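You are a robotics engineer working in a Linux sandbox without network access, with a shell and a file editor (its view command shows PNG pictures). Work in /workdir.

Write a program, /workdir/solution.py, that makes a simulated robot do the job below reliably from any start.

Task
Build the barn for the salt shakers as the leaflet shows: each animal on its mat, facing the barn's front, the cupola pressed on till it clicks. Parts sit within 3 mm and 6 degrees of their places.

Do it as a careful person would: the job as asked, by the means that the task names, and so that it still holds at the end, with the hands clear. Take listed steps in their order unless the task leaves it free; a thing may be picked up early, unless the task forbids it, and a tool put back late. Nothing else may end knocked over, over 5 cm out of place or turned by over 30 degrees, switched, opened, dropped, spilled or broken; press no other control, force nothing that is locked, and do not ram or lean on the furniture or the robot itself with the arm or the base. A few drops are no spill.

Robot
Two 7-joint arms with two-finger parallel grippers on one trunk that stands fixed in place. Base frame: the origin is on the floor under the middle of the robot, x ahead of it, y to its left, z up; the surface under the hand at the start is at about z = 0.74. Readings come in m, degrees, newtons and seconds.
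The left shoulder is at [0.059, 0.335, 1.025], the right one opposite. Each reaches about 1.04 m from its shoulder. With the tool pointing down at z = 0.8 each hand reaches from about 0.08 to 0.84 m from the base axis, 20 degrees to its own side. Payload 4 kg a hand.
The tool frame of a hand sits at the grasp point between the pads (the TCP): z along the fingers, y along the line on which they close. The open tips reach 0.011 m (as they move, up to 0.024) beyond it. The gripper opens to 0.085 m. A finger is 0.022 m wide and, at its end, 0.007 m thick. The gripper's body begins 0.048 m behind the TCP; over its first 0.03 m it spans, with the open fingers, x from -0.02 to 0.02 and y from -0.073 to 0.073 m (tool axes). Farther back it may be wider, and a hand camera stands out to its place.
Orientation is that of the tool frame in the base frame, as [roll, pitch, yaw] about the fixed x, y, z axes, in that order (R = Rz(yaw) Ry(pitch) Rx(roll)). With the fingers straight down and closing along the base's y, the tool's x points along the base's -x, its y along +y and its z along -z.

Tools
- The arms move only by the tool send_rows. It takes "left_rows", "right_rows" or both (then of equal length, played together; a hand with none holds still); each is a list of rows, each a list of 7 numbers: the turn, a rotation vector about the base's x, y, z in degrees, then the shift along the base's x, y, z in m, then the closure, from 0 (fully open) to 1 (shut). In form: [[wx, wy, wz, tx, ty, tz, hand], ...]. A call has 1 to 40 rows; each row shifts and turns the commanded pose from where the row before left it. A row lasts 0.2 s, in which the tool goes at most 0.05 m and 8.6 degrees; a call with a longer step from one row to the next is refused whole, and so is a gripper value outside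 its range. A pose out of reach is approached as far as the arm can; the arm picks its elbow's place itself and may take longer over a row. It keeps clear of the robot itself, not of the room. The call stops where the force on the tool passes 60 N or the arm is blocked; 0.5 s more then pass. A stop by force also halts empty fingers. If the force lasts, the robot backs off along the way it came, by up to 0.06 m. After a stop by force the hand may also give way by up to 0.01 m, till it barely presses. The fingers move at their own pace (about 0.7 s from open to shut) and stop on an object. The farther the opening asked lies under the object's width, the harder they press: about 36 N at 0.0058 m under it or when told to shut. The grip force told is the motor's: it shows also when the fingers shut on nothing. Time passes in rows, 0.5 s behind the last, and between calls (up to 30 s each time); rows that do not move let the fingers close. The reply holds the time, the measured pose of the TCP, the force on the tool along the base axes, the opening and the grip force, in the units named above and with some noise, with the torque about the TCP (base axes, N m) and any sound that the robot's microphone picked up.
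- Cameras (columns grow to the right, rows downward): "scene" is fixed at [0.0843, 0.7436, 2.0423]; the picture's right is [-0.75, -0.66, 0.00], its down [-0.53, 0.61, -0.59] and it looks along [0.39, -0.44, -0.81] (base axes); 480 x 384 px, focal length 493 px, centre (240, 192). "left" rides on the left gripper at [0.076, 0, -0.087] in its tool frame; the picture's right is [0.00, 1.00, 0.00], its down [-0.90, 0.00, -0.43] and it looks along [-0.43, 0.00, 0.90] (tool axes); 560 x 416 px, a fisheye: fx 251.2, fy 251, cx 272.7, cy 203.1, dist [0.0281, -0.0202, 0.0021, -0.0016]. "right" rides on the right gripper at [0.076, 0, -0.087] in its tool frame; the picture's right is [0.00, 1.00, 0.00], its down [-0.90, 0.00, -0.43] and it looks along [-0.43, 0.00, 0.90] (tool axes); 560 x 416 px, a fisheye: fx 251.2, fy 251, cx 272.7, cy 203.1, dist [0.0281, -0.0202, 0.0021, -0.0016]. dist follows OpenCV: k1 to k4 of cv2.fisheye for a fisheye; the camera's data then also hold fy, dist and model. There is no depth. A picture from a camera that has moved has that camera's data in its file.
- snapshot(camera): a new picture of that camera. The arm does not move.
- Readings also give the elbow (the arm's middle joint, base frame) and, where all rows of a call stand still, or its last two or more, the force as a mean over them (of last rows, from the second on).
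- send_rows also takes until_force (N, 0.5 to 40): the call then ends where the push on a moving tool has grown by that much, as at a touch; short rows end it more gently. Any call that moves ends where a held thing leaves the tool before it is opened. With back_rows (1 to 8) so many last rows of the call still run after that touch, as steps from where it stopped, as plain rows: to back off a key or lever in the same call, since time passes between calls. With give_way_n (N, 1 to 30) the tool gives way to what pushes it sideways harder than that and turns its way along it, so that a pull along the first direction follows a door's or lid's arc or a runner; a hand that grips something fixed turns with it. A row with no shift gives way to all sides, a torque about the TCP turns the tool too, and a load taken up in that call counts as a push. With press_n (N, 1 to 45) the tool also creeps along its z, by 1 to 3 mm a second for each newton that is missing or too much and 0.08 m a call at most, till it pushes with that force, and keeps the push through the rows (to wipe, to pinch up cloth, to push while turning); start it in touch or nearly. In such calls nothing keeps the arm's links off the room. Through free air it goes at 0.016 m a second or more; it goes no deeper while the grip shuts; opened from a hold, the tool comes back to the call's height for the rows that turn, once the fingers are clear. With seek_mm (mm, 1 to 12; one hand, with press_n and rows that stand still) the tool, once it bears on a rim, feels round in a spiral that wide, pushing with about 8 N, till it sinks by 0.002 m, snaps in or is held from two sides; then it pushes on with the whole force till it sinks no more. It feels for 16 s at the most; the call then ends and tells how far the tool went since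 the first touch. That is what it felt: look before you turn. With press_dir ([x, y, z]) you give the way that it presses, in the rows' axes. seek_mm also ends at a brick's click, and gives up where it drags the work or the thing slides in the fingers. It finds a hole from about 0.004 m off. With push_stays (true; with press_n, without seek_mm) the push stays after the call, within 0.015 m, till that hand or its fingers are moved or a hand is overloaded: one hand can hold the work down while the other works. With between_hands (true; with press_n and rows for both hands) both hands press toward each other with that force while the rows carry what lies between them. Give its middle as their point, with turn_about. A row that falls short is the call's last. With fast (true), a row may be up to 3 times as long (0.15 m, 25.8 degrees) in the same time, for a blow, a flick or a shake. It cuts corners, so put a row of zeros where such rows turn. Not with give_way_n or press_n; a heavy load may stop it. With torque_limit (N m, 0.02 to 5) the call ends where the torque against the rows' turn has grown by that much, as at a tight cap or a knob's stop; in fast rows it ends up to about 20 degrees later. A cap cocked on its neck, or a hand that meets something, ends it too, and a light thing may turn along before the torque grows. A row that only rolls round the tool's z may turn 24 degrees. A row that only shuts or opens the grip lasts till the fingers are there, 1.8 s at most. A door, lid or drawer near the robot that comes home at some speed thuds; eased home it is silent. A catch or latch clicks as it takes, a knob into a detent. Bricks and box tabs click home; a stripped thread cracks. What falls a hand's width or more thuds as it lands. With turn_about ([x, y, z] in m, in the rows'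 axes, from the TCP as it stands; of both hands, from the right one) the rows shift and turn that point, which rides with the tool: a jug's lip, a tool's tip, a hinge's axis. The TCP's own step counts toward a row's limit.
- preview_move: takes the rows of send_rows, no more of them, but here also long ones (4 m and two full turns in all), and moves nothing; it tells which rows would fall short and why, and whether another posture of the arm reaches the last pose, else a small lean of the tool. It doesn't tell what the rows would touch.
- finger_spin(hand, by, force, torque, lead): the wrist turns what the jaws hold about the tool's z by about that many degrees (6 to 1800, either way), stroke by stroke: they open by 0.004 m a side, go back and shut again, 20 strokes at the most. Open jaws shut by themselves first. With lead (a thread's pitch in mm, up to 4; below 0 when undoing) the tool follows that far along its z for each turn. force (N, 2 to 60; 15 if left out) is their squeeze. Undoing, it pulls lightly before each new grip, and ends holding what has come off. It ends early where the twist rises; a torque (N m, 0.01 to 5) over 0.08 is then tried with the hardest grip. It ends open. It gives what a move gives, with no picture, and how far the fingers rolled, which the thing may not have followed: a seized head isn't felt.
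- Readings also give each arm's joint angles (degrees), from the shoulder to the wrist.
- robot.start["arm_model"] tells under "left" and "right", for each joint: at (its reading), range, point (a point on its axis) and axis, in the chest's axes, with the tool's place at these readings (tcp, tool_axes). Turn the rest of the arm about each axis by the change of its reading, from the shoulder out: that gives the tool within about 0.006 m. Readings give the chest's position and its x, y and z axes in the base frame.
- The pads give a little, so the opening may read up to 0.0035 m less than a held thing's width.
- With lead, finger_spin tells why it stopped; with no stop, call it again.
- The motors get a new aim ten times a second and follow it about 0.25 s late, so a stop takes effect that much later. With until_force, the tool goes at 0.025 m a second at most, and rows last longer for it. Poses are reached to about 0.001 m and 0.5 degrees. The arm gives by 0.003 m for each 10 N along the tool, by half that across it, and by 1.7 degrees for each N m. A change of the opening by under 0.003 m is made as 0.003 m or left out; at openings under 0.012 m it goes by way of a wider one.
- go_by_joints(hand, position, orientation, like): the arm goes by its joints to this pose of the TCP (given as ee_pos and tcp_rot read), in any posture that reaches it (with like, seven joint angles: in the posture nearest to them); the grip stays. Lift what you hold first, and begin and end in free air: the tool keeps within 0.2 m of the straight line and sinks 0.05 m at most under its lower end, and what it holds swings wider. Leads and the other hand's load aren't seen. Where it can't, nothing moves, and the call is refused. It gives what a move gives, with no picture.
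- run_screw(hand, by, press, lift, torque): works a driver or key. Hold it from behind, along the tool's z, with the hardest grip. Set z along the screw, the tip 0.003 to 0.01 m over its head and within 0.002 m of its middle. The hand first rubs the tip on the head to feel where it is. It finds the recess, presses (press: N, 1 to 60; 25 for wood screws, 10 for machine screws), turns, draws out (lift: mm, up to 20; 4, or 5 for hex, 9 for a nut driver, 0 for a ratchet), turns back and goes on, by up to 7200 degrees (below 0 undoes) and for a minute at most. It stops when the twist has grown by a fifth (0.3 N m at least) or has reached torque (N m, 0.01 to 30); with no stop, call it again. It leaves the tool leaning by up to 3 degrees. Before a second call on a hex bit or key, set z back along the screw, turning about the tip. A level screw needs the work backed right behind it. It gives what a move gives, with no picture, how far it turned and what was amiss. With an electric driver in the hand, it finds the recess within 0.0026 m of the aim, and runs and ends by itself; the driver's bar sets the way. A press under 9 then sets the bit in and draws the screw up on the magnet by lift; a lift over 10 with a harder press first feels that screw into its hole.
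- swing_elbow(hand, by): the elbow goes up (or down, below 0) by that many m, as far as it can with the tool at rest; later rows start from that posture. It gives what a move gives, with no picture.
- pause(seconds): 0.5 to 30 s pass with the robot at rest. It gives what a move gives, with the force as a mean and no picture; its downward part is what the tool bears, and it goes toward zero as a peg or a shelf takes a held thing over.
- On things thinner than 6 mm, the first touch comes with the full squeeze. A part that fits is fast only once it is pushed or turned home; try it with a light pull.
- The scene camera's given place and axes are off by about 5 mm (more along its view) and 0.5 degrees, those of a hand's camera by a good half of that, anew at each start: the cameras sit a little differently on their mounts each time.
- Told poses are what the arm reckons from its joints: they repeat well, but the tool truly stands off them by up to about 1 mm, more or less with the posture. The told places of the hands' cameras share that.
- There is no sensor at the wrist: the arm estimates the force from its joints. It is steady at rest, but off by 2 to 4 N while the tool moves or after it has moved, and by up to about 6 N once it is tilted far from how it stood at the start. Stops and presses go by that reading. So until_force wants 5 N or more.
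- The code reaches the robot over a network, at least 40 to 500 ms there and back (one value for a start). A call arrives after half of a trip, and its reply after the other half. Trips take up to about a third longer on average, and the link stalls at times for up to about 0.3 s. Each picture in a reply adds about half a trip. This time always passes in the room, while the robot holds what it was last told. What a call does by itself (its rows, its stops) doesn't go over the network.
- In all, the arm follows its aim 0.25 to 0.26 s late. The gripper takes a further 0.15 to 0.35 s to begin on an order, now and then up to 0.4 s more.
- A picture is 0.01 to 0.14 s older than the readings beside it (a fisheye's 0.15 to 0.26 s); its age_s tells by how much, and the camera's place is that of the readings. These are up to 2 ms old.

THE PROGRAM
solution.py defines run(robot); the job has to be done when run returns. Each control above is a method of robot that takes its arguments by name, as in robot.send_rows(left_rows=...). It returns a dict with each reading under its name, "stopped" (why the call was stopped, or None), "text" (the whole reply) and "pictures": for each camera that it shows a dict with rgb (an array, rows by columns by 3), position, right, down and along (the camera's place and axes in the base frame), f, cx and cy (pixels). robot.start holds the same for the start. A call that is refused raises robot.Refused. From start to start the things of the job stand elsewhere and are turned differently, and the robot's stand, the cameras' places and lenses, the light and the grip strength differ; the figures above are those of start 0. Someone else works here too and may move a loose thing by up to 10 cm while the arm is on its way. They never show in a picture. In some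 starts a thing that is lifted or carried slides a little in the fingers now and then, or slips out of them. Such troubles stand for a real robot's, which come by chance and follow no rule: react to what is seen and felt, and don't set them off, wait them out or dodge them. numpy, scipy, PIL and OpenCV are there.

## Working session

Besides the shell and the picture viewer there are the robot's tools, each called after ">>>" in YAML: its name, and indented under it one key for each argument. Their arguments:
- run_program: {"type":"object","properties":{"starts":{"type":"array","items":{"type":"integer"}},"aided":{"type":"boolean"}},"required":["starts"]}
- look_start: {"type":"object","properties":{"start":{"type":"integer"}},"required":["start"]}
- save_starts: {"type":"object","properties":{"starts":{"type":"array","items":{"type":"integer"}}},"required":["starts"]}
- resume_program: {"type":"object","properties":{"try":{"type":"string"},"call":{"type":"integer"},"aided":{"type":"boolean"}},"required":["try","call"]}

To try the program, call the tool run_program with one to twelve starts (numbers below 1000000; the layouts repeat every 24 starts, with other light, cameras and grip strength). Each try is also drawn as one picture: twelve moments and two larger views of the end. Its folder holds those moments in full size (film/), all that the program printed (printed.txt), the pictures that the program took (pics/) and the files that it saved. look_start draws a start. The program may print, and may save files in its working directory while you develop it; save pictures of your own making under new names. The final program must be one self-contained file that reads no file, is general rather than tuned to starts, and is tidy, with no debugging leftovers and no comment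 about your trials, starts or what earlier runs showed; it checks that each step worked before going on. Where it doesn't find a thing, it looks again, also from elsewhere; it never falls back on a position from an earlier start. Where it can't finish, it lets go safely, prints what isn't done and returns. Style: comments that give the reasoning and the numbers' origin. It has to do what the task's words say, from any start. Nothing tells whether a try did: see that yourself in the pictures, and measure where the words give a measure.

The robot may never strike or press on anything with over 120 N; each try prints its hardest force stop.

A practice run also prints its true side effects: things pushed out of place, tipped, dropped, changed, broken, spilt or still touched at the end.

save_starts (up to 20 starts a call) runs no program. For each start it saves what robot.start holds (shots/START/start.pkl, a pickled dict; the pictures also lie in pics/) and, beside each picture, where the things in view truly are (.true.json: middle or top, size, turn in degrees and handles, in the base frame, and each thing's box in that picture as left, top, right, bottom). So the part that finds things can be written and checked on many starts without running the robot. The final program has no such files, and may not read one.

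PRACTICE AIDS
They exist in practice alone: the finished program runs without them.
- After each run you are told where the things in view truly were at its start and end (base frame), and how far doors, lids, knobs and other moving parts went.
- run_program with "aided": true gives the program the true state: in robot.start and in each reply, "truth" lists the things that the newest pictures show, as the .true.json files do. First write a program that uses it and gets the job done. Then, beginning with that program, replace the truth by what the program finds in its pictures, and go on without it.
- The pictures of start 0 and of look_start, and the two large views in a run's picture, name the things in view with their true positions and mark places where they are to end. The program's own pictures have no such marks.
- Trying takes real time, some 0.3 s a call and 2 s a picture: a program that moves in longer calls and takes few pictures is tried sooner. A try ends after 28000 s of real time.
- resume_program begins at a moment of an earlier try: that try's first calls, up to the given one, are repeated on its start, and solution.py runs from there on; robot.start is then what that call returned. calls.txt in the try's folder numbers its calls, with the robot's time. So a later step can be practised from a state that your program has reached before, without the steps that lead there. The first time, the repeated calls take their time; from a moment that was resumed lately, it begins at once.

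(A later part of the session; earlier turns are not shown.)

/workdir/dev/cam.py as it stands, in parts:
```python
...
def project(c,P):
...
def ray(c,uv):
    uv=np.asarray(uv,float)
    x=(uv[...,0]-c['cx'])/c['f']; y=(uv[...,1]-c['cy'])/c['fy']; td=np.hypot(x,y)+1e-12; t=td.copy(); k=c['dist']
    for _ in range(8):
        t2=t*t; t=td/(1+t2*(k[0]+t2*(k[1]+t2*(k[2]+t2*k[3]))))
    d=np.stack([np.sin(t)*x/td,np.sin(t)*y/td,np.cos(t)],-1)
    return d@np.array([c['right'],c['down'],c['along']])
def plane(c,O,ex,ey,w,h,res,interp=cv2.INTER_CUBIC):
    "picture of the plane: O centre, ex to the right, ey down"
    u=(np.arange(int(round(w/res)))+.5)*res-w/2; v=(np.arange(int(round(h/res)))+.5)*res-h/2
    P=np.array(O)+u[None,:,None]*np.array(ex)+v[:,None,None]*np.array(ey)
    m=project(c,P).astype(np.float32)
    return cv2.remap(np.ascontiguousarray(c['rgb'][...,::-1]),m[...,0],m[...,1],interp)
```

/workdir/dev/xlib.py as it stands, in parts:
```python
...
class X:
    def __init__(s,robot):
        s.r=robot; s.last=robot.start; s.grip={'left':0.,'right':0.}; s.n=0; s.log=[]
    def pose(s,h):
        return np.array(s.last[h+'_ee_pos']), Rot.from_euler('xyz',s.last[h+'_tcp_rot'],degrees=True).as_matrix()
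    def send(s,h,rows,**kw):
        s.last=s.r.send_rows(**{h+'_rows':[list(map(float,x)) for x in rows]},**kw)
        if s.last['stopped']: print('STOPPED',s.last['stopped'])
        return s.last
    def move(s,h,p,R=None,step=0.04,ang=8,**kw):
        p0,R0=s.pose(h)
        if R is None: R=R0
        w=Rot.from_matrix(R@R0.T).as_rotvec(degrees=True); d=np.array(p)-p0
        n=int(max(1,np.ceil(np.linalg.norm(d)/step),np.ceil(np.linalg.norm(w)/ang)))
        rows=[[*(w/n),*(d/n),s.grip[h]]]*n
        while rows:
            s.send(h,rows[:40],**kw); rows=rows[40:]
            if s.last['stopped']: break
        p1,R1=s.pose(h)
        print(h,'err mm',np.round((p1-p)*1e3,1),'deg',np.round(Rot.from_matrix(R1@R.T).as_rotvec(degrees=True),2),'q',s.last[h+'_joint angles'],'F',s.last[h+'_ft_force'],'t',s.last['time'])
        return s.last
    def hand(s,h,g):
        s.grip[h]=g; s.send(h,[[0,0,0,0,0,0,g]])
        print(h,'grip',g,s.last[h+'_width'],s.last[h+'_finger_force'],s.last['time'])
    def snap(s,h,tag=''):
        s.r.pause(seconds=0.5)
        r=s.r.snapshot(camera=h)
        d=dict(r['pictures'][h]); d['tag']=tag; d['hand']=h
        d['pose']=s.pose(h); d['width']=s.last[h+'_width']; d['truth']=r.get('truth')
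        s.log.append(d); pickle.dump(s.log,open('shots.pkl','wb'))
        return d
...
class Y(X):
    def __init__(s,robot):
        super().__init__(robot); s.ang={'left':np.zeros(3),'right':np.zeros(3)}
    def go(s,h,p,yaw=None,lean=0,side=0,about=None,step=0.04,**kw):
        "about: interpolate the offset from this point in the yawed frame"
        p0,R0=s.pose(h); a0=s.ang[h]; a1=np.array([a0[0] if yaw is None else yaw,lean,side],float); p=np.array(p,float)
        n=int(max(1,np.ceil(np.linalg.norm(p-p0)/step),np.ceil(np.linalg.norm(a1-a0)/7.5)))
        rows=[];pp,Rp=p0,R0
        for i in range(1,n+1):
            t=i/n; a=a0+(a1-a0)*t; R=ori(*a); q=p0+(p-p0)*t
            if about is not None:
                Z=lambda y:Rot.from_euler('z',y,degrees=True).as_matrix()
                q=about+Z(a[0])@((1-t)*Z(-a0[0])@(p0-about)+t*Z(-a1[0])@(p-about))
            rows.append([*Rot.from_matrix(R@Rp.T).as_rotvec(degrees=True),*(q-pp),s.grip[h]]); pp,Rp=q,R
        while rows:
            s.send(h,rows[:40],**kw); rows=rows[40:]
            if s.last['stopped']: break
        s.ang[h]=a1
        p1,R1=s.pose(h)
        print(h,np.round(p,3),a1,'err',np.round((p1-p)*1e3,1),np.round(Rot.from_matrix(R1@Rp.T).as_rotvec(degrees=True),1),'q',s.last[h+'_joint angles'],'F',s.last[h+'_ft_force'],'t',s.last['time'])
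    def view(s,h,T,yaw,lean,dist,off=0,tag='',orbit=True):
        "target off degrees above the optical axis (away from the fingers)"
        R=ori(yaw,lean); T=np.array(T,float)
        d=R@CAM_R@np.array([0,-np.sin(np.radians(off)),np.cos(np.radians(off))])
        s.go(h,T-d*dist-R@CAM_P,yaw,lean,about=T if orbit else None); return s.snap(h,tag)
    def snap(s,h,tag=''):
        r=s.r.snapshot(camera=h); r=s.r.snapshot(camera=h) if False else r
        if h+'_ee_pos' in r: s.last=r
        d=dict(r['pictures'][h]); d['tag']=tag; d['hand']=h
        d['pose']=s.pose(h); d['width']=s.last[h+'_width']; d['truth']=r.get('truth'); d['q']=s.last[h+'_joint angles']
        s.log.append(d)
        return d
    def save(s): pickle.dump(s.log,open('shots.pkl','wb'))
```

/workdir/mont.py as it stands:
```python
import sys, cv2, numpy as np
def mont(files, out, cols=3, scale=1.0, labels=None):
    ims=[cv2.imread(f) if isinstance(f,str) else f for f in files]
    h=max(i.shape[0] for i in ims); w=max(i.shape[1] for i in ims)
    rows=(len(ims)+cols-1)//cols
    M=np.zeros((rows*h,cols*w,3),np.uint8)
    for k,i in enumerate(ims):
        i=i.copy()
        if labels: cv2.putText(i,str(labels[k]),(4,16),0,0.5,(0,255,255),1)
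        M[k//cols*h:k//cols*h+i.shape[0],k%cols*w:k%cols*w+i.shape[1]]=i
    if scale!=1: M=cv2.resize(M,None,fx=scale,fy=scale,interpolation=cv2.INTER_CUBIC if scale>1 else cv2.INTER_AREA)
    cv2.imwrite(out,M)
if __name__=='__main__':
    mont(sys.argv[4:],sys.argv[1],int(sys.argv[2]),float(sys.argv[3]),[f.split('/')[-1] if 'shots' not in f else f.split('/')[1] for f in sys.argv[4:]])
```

View /workdir/v/a.png

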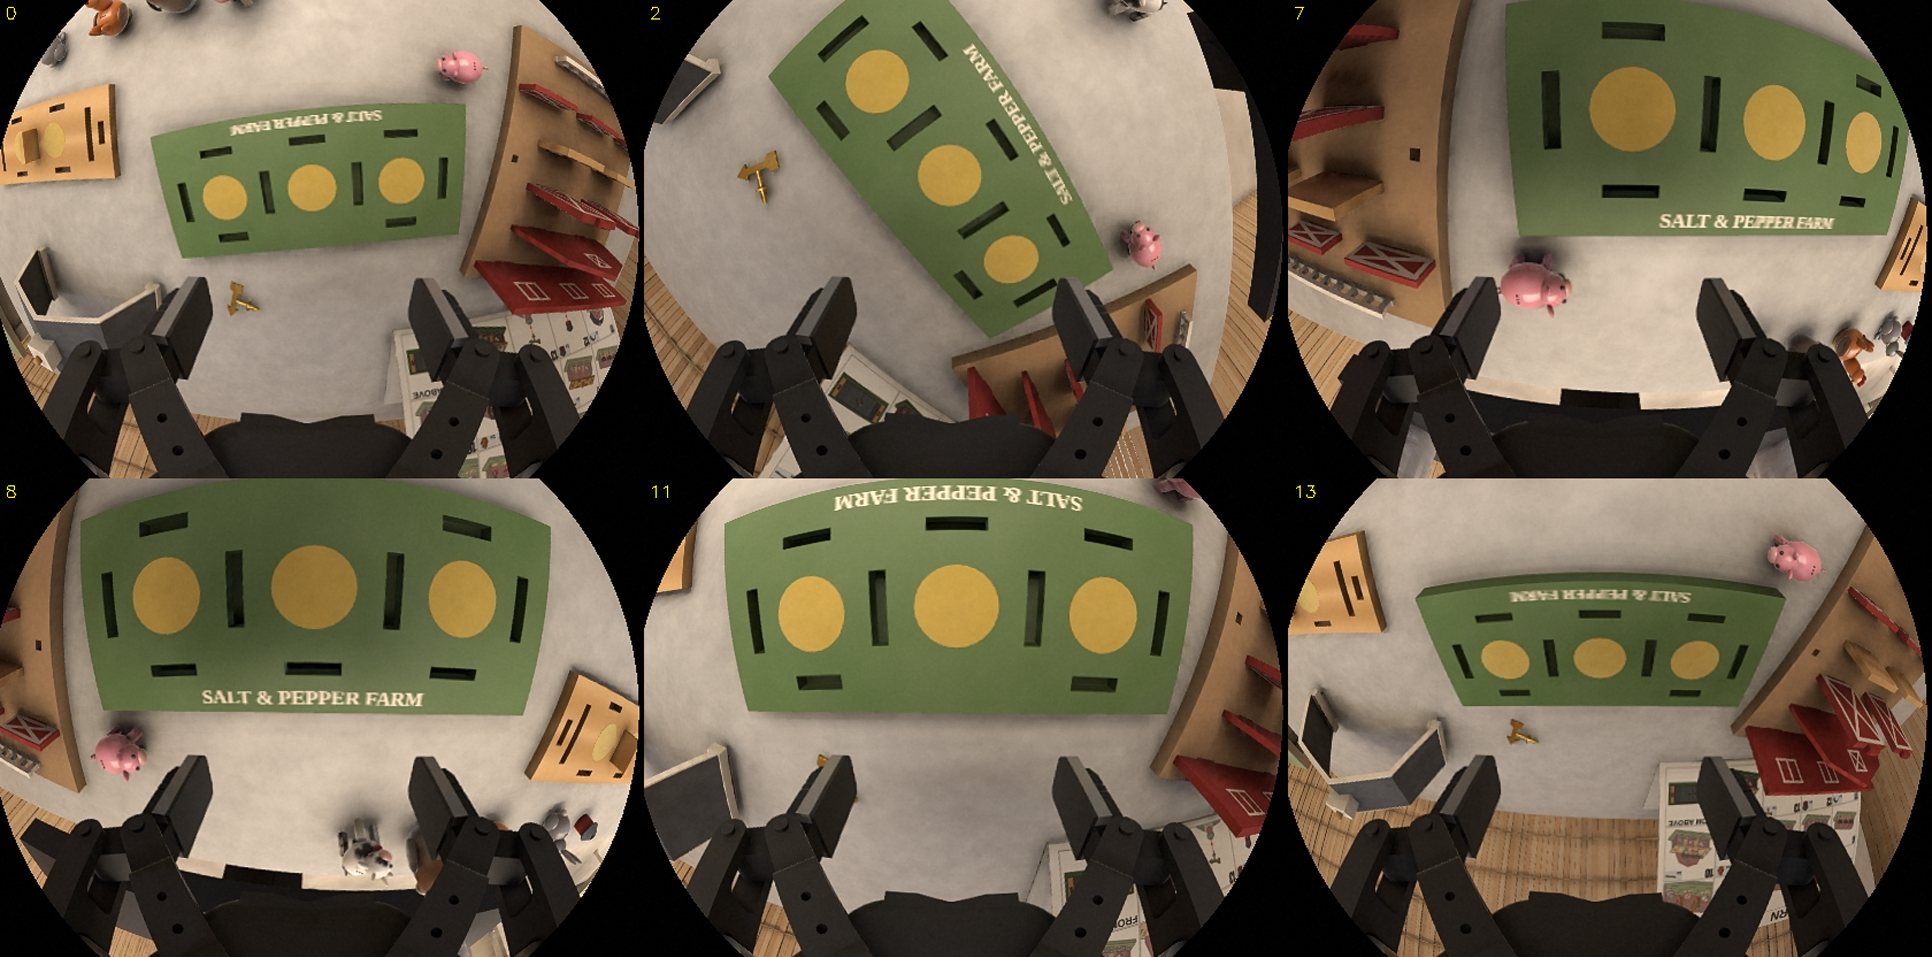

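View /workdir/v/b.png

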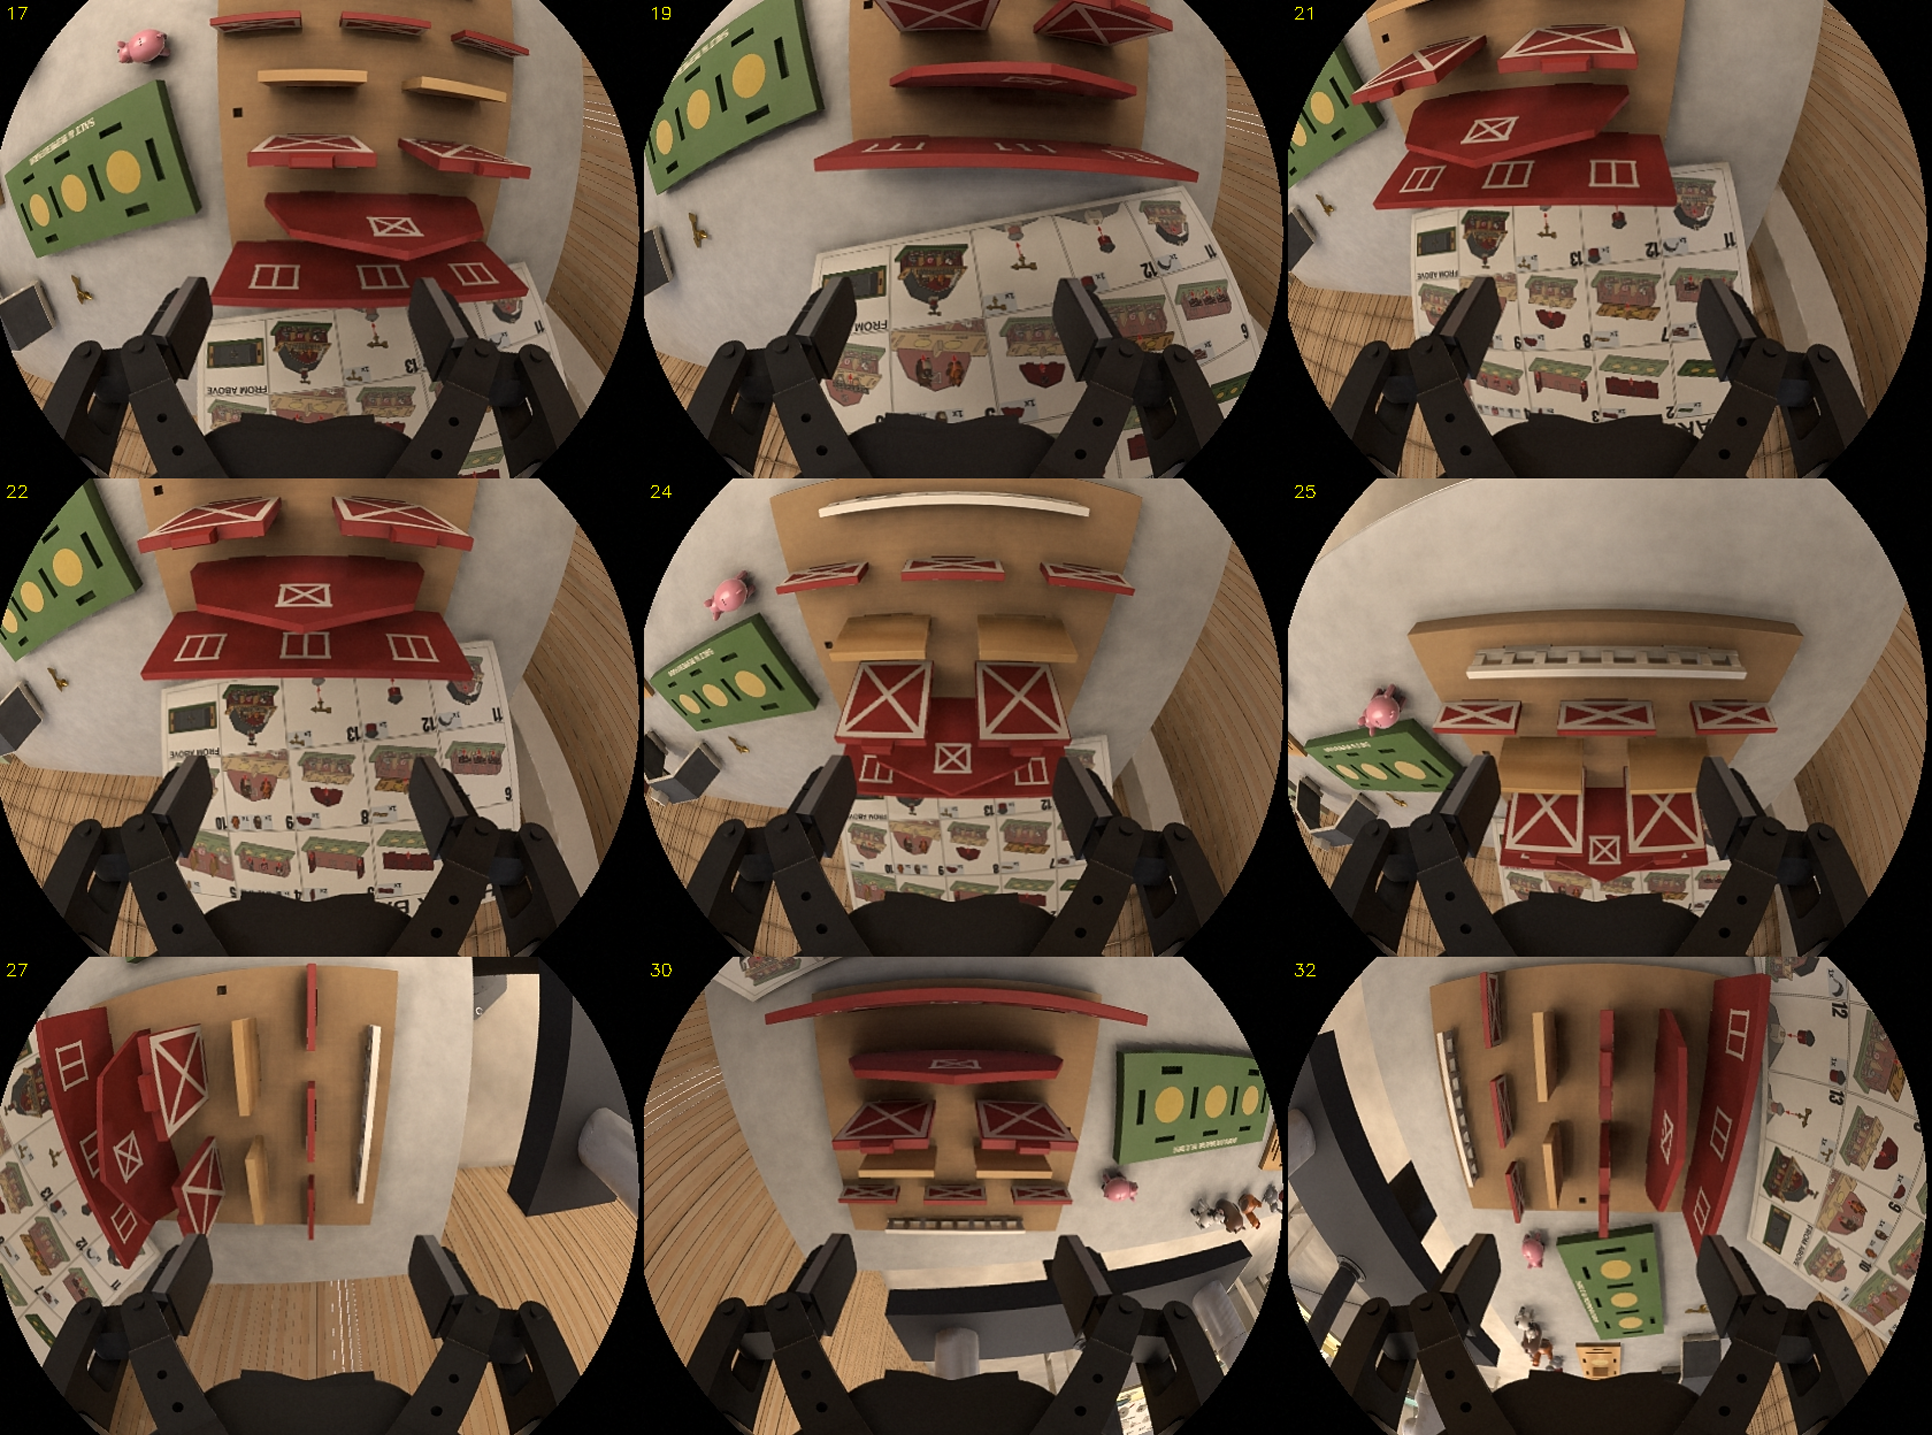

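View /workdir/v/c.png

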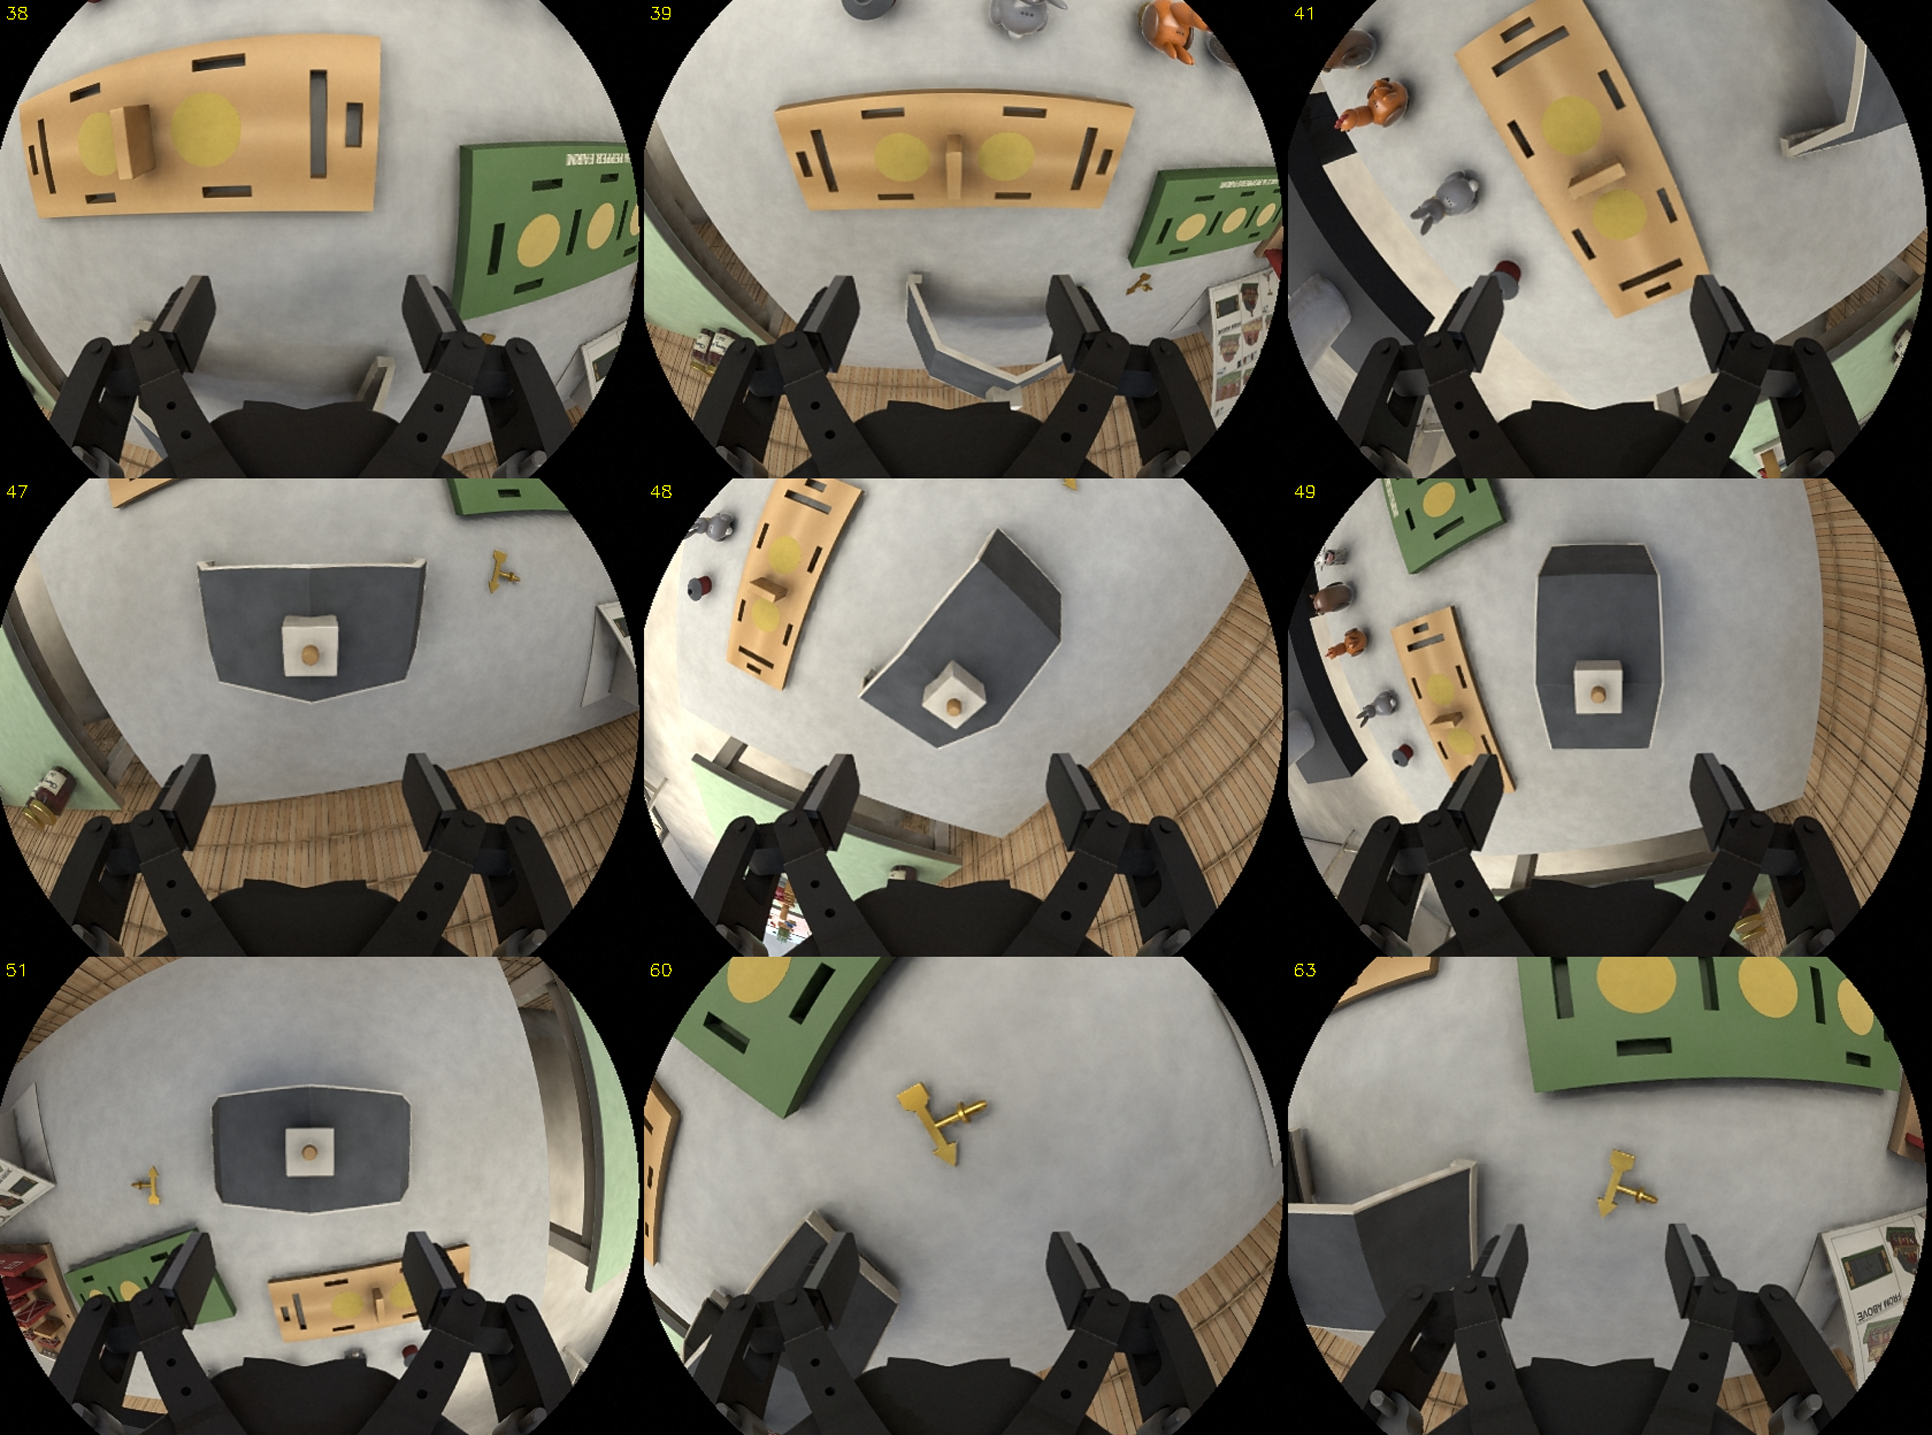

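```bash
cd /workdir; cat >> dev/cam.py <<'EOF'
from scipy.spatial.transform import Rotation as Rot
def corrected(c,d):
    "d: 3 shift (m) + 3 turn (rad) in the camera's axes"
    R=np.array([c['right'],c['down'],c['along']]).T
    U,_,V=np.linalg.svd(R); R=U@V
    o=dict(c); o['position']=np.array(c['position'])+R@d[:3]; R=R@Rot.from_rotvec(d[3:6]).as_matrix()
    o['right'],o['down'],o['along']=R.T; return o
def Rz(a): return Rot.from_euler('z',a,degrees=True).as_matrix()
def hit(c,uv,z):
    d=ray(c,uv); p=np.array(c['position']); return p+d*((z-p[2])/d[...,2])[...,None]
EOF
cat > t.py <<'EOF'
import sys; sys.path.insert(0,'dev')
from cam import *
from scipy.optimize import least_squares
from scipy.ndimage import map_coordinates
L=pickle.load(open('runs/005_start15/shots.pkl','rb'))
for h in ('left','right'):
    P=np.array([c['pose'][1].T@(c['position']-c['pose'][0]) for c in L if c['hand']==h]); Rm=np.array([c['pose'][1].T@np.array([c['right'],c['down'],c['along']]).T for c in L if c['hand']==h])
    print(h,P.mean(0),P.std(0),'\n',Rm.mean(0).round(5))
V=L[:14]
th=np.linspace(0,2*np.pi,48,endpoint=False)
def pts(x,k,dr=0):
    r=x[12]+dr; return np.array([x[6],x[7],x[8]])+np.c_[(k*x[10])+r*np.cos(th),x[11]+r*np.sin(th),0*th]@Rz(x[9]).T
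x=np.r_[np.zeros(6),0.56,-0.045,0.756,-84,0.082,0.0,0.022]
for it,rng in enumerate((.008,.003,.002,.002)):
    obs=[]
    for i,c in enumerate(V):
        cc=corrected(c,x); im=c['rgb'].astype(float)[...,0]
        for k in (-1,0,1):
            s=np.linspace(-rng,rng,41); uv=np.array([project(cc,pts(x,k,d)) for d in s])
            if uv[...,1].max()>235 or uv[...,1].min()<3 or np.hypot(uv[...,0]-273,uv[...,1]-203).max()>250: continue
            pr=map_coordinates(im,[uv[...,1],uv[...,0]],order=3); g=np.maximum(-np.gradient(pr,axis=0),0)**3
            obs.append((i,k,(g[...,None]*uv).sum(0)/g.sum(0)[:,None]))
    def res(x):
        o=[]
        for i,k,uv in obs:
            p=hit(corrected(V[i],x),uv,x[8]); q=(p-x[6:9])@Rz(x[9]); o.append((np.hypot(q[:,0]-k*x[10],q[:,1]-x[11])-x[12])*1e3)
        return np.r_[np.concatenate(o),x[11]*1e4]
    r=least_squares(res,x,loss='soft_l1',f_scale=.2,x_scale='jac'); x=r.x
    print(len(obs),np.std(r.fun).round(3),(x[:3]*1e3).round(2),np.degrees(x[3:6]).round(3),x[6:].round(5))
for i,k,uv in obs:
    p=hit(corrected(V[i],x),uv,x[8]); q=(p-x[6:9])@Rz(x[9]); e=np.hypot(q[:,0]-k*x[10],q[:,1])-x[12]
    print(i,k,(np.linalg.lstsq(np.c_[np.cos(th),np.sin(th),th*0+1],e,rcond=None)[0]*1e3).round(2),end=' | ')
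np.save('dev/c15l.npy',x)
EOF
python3 t.py
```

```text
left [ 7.64787800e-02  7.10791259e-05 -8.66035545e-02] [0.00053893 0.00043542 0.0003377 ] 
 [[-1.30000e-03 -9.02730e-01 -4.30200e-01]
 [ 1.00001e+00 -1.14000e-03 -6.60000e-04]
 [ 1.10000e-04 -4.30200e-01  9.02740e-01]]
right [ 7.63555620e-02  2.41167428e-05 -8.70598078e-02] [0.00021235 0.00027862 0.00022535] 
 [[-1.0500e-03 -9.0285e-01 -4.2996e-01]
 [ 1.0000e+00 -8.3000e-04 -7.1000e-04]
 [ 2.9000e-04 -4.2996e-01  9.0285e-01]]
35 1.109 [0.34 0.82 4.51] [-0.006  0.351 -0.283] [ 5.644900e-01 -4.483000e-02  7.595000e-01 -8.403722e+01  8.327000e-02
 -0.000000e+00  2.203000e-02]
35 0.423 [0.66 0.81 4.66] [-0.01   0.275 -0.334] [ 5.645200e-01 -4.483000e-02  7.595500e-01 -8.401194e+01  8.325000e-02
 -0.000000e+00  2.205000e-02]
35 0.418 [0.66 0.8  4.65] [-0.011  0.274 -0.334] [ 5.64520e-01 -4.48300e-02  7.59550e-01 -8.40118e+01  8.32500e-02
 -0.00000e+00  2.20500e-02]
35 0.418 [0.66 0.8  4.65] [-0.011  0.274 -0.334] [ 5.64520e-01 -4.48300e-02  7.59560e-01 -8.40118e+01  8.32500e-02
 -0.00000e+00  2.20500e-02]
0 -1 [0.5  0.06 0.1 ] | 0 0 [0.47 0.12 0.06] | 0 1 [ 0.47  0.11 -0.01] | 1 -1 [-0.02 -0.15  0.09] | 1 0 [-0.02 -0.12 -0.01] | 1 1 [-0.16 -0.06 -0.02] | 2 0 [0.32 0.17 0.07] | 2 1 [ 0.2  -0.02 -0.06] | 3 0 [-0.22  0.34  0.03] | 3 1 [-0.29  0.27 -0.04] | 4 -1 [ 0.    0.13 -0.05] | 4 0 [-0.31  0.06 -0.02] | 4 1 [-0.28  0.01  0.  ] | 5 -1 [ 0.28  0.03 -0.07] | 5 0 [ 0.13 -0.14  0.03] | 6 -1 [-0.23  0.07 -0.04] | 6 0 [-0.38 -0.02 -0.02] | 7 -1 [-0.33  0.28 -0.01] | 7 0 [0.   0.52 0.08] | 8 -1 [ 0.63 -0.2  -0.15] | 8 0 [ 0.23 -0.16 -0.02] | 8 1 [ 0.52 -0.13  0.07] | 9 0 [ 0.98 -1.31 -0.33] | 9 1 [-0.01 -1.27 -0.24] | 10 -1 [-0.96 -0.26  0.14] | 10 0 [-0.35 -0.18  0.13] | 10 1 [ 0.05 -0.07  0.07] | 11 -1 [-0.74  0.27  0.14] |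 11 0 [-0.3   0.55  0.04] | 11 1 [-0.34  0.75 -0.07] | 12 -1 [ 0.2  -0.33 -0.09] | 12 0 [-0.25 -0.26 -0.15] | 13 -1 [0.2  0.02 0.02] | 13 0 [0.21 0.03 0.04] | 13 1 [-0.04 -0.01 -0.02] | 
```

```bash
cd /workdir; cat >> dev/cam.py <<'EOF'
def gridded(c,O,ex,ey,w,h,res,step=0.01,gain=1.0):
    "ey is the picture's up; ticks in mm about O"
    im=plane(c,O,ex,-np.array(ey),w,h,res); im=np.clip(255*(im/255.*gain)**0.8,0,255).astype(np.uint8); H,W=im.shape[:2]
    for i in range(-int(w/2/step),int(w/2/step)+1):
        u=int(round(W/2+i*step/res-.5))
        for j in range(-int(h/2/step),int(h/2/step)+1):
            v=int(round(H/2-j*step/res-.5)); cv2.drawMarker(im,(u,v),(255,255,0),cv2.MARKER_CROSS,5 if (i and j) else 11,1)
        if i%2==0: cv2.putText(im,str(int(round(i*step*1e3))),(u-10,12),0,0.4,(255,255,0),1)
    for j in range(-int(h/2/step),int(h/2/step)+1):
        cv2.putText(im,str(int(round(j*step*1e3))),(0,int(H/2-j*step/res)+4),0,0.4,(255,255,0),1)
    return im
EOF
cat > t.py <<'EOF'
import sys; sys.path.insert(0,'dev')
from cam import *
from mont import mont
L=pickle.load(open('runs/005_start15/shots.pkl','rb')); x=np.load('dev/c15l.npy')
R=Rz(x[9]); O=x[6:9]-R[:,1]*0.0045
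a=gridded(corrected(L[1],x),O,R[:,0],R[:,1],.32,.15,.0002)
xr=np.zeros(6)
R=Rz(87); O=np.array([0.49,-0.392,0.748])
b=gridded(corrected(L[35],xr),O,R[:,0],R[:,1],.32,.13,.0002)
cv2.imwrite('v/a.png',np.vstack([a,b]))
EOF
python3 t.py
```

```text
(no output)
```

View /workdir/v/a.png

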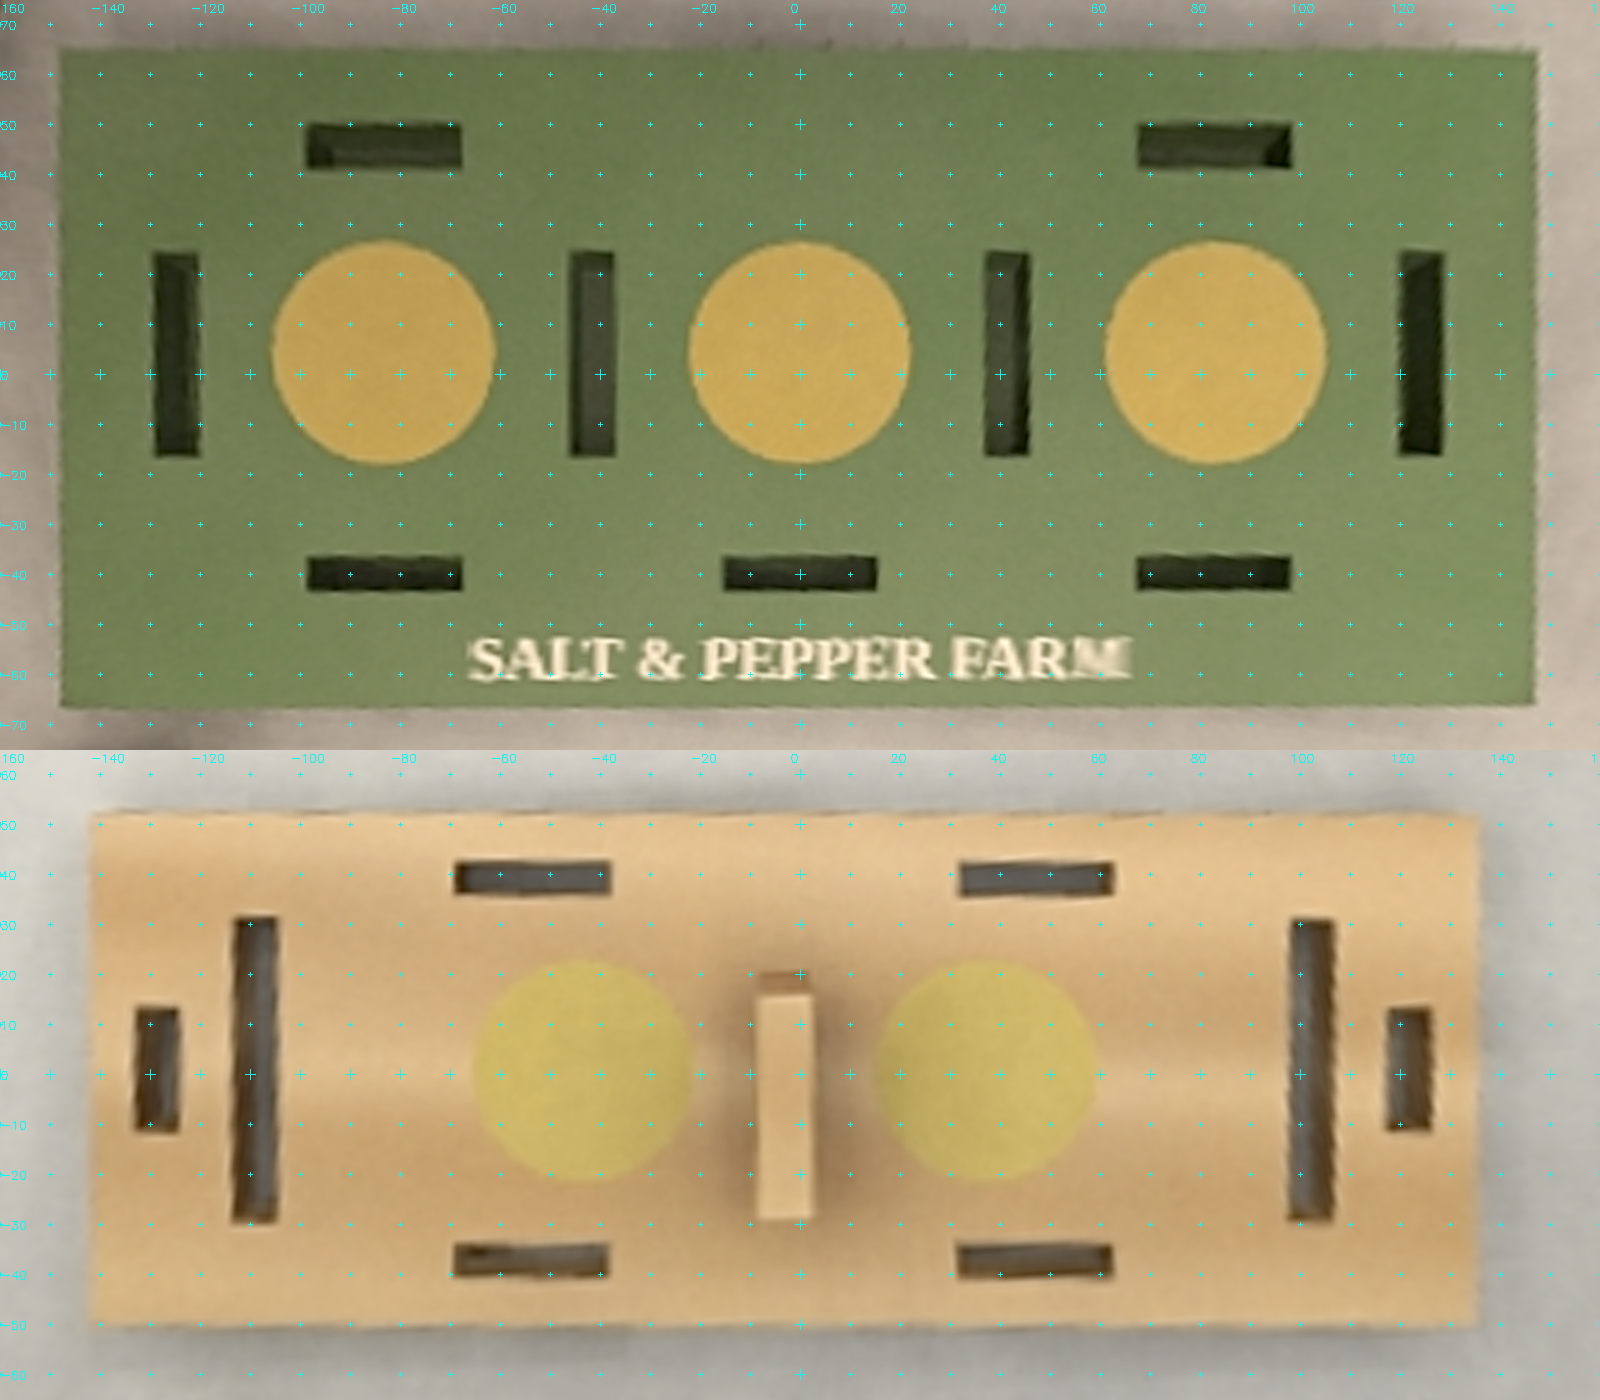

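```bash
cd /workdir
python3 - <<'EOF'
import re
s=open('dev/xlib.py').read()
s=s.replace("""        p0,R0=s.pose(h); a0=s.ang[h]; a1""","""        p0,R0=s.cmd.get(h) or s.pose(h); a0=s.ang[h]; a1""")
s=s.replace("""super().__init__(robot); s.ang""","""super().__init__(robot); s.cmd={}; s.v=False; s.ang""")
s=s.replace("""        while rows:
            s.send(h,rows[:40],**kw); rows=rows[40:]
            if s.last['stopped']: break
        s.ang[h]=a1
        p1,R1=s.pose(h)
        print(""","""        rows+=[[0,0,0,0,0,0,s.grip[h]]]*rest
        while rows:
            s.send(h,rows[:40],**kw); rows=rows[40:]
            if s.last['stopped']: break
        s.ang[h]=a1; s.cmd[h]=None if s.last['stopped'] else (pp,Rp)
        p1,R1=s.pose(h)
        if np.linalg.norm(p1-p)>0.003: s.cmd[h]=None
        if s.v or np.linalg.norm(p1-p)>0.0015: print(""")
s=s.replace("about=None,step=0.04,**kw):\n        \"about","about=None,step=0.04,rest=0,**kw):\n        \"about")
s=s.replace("about=T if orbit else None)","about=T if orbit else None,rest=2)")
open('dev/xlib.py','w').write(s)
EOF
cat > dev/x3.py <<'EOF'
def run(robot):
    x=Y(robot)
    x.go('left',[0.5,0.4,1.05],0)
    h='right'
    for p,yaw in (([0.5,-0.1,0.95],-30),([0.45,-0.25,0.9],-90),([0.45,-0.25,0.897],-90),([0.4505,-0.25,0.897],-90)):
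        x.go(h,p,yaw); o=[np.round((x.pose(h)[0]-p)*1e3,1).tolist()]
        for k in range(3):
            x.last=robot.pause(seconds=0.5); o.append(np.round((x.pose(h)[0]-p)*1e3,1).tolist())
        print(o,x.last['right_tcp_rot'],x.last['time'])
    print(list(robot.snapshot(camera=h).keys()))
    M=np.array([0.5645,-0.045,0.76])
    for name,p,zg in (('cow',[0.38,-0.107],0.775),('owl',[0.371,-0.172],0.775),('hen',[0.375,-0.246],0.77),('rabbit',[0.376,-0.347],0.768),('cupola',[0.367,-0.431],0.77),('pig',[0.445,0.085],0.769)):
        yaw=-90 if name!='pig' else -84
        x.go(h,[*p,0.87],yaw,rest=2); x.snap(h,name+'_pre')
        if name=='pig': x.hand(h,0.3)
        x.go(h,[*p,zg],yaw,step=0.025); x.hand(h,1)
        x.go(h,[*p,0.88],yaw); x.go(h,[*M[:2],0.88],yaw,rest=2); x.snap(h,name+'_held')
        x.go(h,[*M[:2],zg+0.024],yaw); x.go(h,[*M[:2],zg+0.0203],yaw,step=.002); x.hand(h,0); x.go(h,[*M[:2],0.9],yaw)
        T=M+[0,0,0.03 if name!='cupola' else 0.02]
        x.view(h,T,-90,0,0.135,20,name)
        for yw in (-150,-210,-270): x.view(h,T,yw,0,0.16,2,name)
        x.view(h,T,-300,42,0.145,10,name)
        x.go(h,[*M[:2],0.9],-30)
        x.view(h,T,-50,25,0.145,10,name)
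        x.view(h,T,-10,45,0.14,12,name)
        x.view(h,T,20,20,0.145,8,name)
        x.go(h,[*M[:2],0.9],yaw)
        x.go(h,[*M[:2],zg+0.02],yaw,step=0.025); x.hand(h,1); x.go(h,[*M[:2],0.88],yaw)
        x.go(h,[*p,0.88],yaw); x.go(h,[*p,zg+0.004],yaw); x.go(h,[*p,zg+0.0005],yaw,step=.002); x.hand(h,0.3 if name=='pig' else 0); x.go(h,[*p,0.88],yaw)
        x.save()
EOF
cat dev/xlib.py dev/x3.py > solution.py
```

```text
(no output)
```

>>> run_program:
  starts: [15]

```text
start 15: the program ran to its end; ended at 384 s after 241 calls; force stops 0; side effects: none; picture: runs/006_start15/film.png
truly, at the start (base frame, m): barn base middle [0.56, -0.045, 0.75], turned -84.0 degrees; back wall middle [0.662, 0.27, 0.796], turned -96.0 degrees; end wall middle [0.568, 0.335, 0.8], turned -96.0 degrees; end wall middle [0.557, 0.225, 0.8], turned -96.0 degrees; stall divider middle [0.519, 0.34, 0.776], turned -96.0 degrees; stall divider middle [0.507, 0.231, 0.776], turned -96.0 degrees; stall gate middle [0.473, 0.388, 0.765], turned -96.0 degrees; stall gate middle [0.463, 0.291, 0.765], turned -96.0 degrees; stall gate middle [0.453, 0.193, 0.765], turned -96.0 degrees; barn gable middle [0.612, 0.275, 0.805], turned -96.0 degrees; loft rail middle [0.413, 0.296, 0.762], turned -96.0 degrees; loft floor middle [0.49, -0.392, 0.76], turned 87.0 degrees; barn roof middle [0.707, -0.353, 0.819], turned 77.0 degrees; weather vane middle [0.712, -0.127, 0.745], turned -17.0 degrees; farm cow shaker middle [0.38, -0.107, 0.77], turned 61.0 degrees; farm pig shaker middle [0.445, 0.085, 0.759], turned 6.0 degrees
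truly, at the end (base frame, m): barn base middle [0.564, -0.045, 0.75], turned -86.0 degrees; back wall middle [0.662, 0.27, 0.796], turned -96.0 degrees; end wall middle [0.568, 0.335, 0.8], turned -96.0 degrees; end wall middle [0.557, 0.225, 0.8], turned -96.0 degrees; stall divider middle [0.519, 0.34, 0.776], turned -96.0 degrees; stall divider middle [0.507, 0.231, 0.776], turned -96.0 degrees; stall gate middle [0.473, 0.388, 0.765], turned -96.0 degrees; stall gate middle [0.463, 0.291, 0.765], turned -96.0 degrees; stall gate middle [0.453, 0.193, 0.765], turned -96.0 degrees; barn gable middle [0.612, 0.275, 0.805], turned -96.0 degrees; loft rail middle [0.413, 0.296, 0.762], turned -96.0 degrees; loft floor middle [0.49, -0.392, 0.76], turned 87.0 degrees; barn roof middle [0.707, -0.353, 0.819], turned 77.0 degrees; weather vane middle [0.712, -0.127, 0.745], turned -17.0 degrees; farm cow shaker middle [0.382, -0.11, 0.77], turned 41.0 degrees; farm pig shaker middle [0.445, 0.084, 0.759], turned 1.0 degrees
.1, 18.8] F [3.4, -0.9, 12.7] t 328.4
right grip 1 0.0291 32.3 329.8
right [0.445 0.085 0.88 ] [-84.   0.   0.] err [ -4.   -2.5 -10.2] [-0.6  0.8  0.3] q [24.6, 52.5, -47.0, 73.6, 37.6, 70.5, 23.5] F [1.1, -0.1, -0.9] t 331.1
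right [ 0.564 -0.045  0.793] [-84.   0.   0.] err [0.5 0.8 4.6] [ 0.2  0.  -0.1] q [7.9, 59.5, -45.3, 74.1, 42.9, 63.6, 38.3] F [-2.6, -0.4, 8.6] t 334.5
right [ 0.564 -0.045  0.789] [-84.   0.   0.] err [0.6 0.8 8.2] [ 0.4 -0.3 -0.1] q [7.8, 59.3, -45.2, 74.5, 43.0, 62.9, 38.2] F [-5.1, -2.3, 21.4] t 336.2
right grip 0 0.0851 0.1 338.4
right [ 0.564 -0.045  0.9  ] [-84.   0.   0.] err [ -0.9  -1.4 -12.9] [-0.3  0.4 -0.1] q [7.9, 53.0, -47.5, 68.7, 37.7, 74.0, 42.3] F [0.7, -0.3, -1.7] t 339.8
right [ 0.564 -0.045  0.9  ] [-30.   0.   0.] err [ 0.1  0.2 -2.3] [ 0.2 -0.2  0.4] q [3.6, 57.5, -62.0, 68.3, 49.1, 80.0, 90.6] F [-0.3, 0.1, 0.8] t 360.8
right [ 0.572 -0.054  0.854] [-50.  25.   0.] err [ 0.4  0.9 -1.6] [-0.3 -0.1  0.6] q [20.1, 55.6, -43.8, 75.7, 62.2, 77.5, 54.7] F [-1.0, 0.3, 0.2] t 362.9
right [ 0.56  -0.044  0.855] [-10.  45.   0.] err [ 0.2  0.8 -2.4] [-0.2 -0.2  0.3] q [23.3, 48.3, -38.7, 108.3, 98.1, 62.7, 46.1] F [-0.1, -1.1, 1.8] t 365.4
right [ 0.577 -0.041  0.849] [20. 20.  0.] err [ 0.5  0.8 -1.9] [-0.1 -0.2  0.4] q [-3.2, 57.1, -64.4, 93.8, 75.5, 56.6, 115.2] F [0.8, -1.1, 0.5] t 367.9
right [ 0.564 -0.045  0.9  ] [-84.   0.   0.] err [ 0.5  0.5 -1.6] [-0.3 -0.2  0.1] q [6.7, 53.7, -52.0, 67.9, 41.2, 76.4, 40.6] F [-0.9, 0.2, -0.3] t 371.8
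right [ 0.564 -0.045  0.789] [-84.   0.   0.] err [-0.1  0.7 -2.7] [-0.3 -0.2  0.3] q [7.2, 61.5, -48.1, 74.5, 47.1, 64.2, 36.0] F [0.5, -0.6, 1.3] t 373.6
right grip 1 0.0288 33.1 375.2
right [ 0.564 -0.045  0.88 ] [-84.   0.   0.] err [-0.1  0.1 -2.1] [-0.3 -0.1  0.3] q [6.3, 55.3, -52.4, 69.6, 42.9, 74.5, 39.4] F [1.0, 0.1, 0.0] t 376.6
right [0.445 0.085 0.88 ] [-84.   0.   0.] err [ 0.2  0.9 -2.2] [-0.4 -0.2  0.3] q [23.3, 53.6, -51.7, 72.8, 41.9, 72.7, 21.1] F [1.5, 0.0, 0.2] t 378.2
right [0.445 0.085 0.773] [-84.   0.   0.] err [ 0.1 -0.2 -2.7] [-0.3 -0.1  0.3] q [24.6, 61.0, -45.9, 78.4, 46.7, 60.4, 17.3] F [0.6, 0.1, -0.5] t 379.6
right [0.445 0.085 0.77 ] [-84.   0.   0.] err [-0.4  0.5 -2.1] [-0.3 -0.2  0.4] q [24.8, 61.3, -45.7, 78.4, 46.9, 60.1, 17.2] F [-0.1, -1.2, -1.4] t 380.6
right grip 0.3 0.06 0.1 382.0
right [0.445 0.085 0.88 ] [-84.   0.   0.] err [-0.4  0.5 -1.8] [-0.3 -0.2  0.3] q [23.5, 53.2, -50.8, 73.1, 41.0, 72.2, 21.5] F [-0.5, -1.0, 0.1] t 383.4
```

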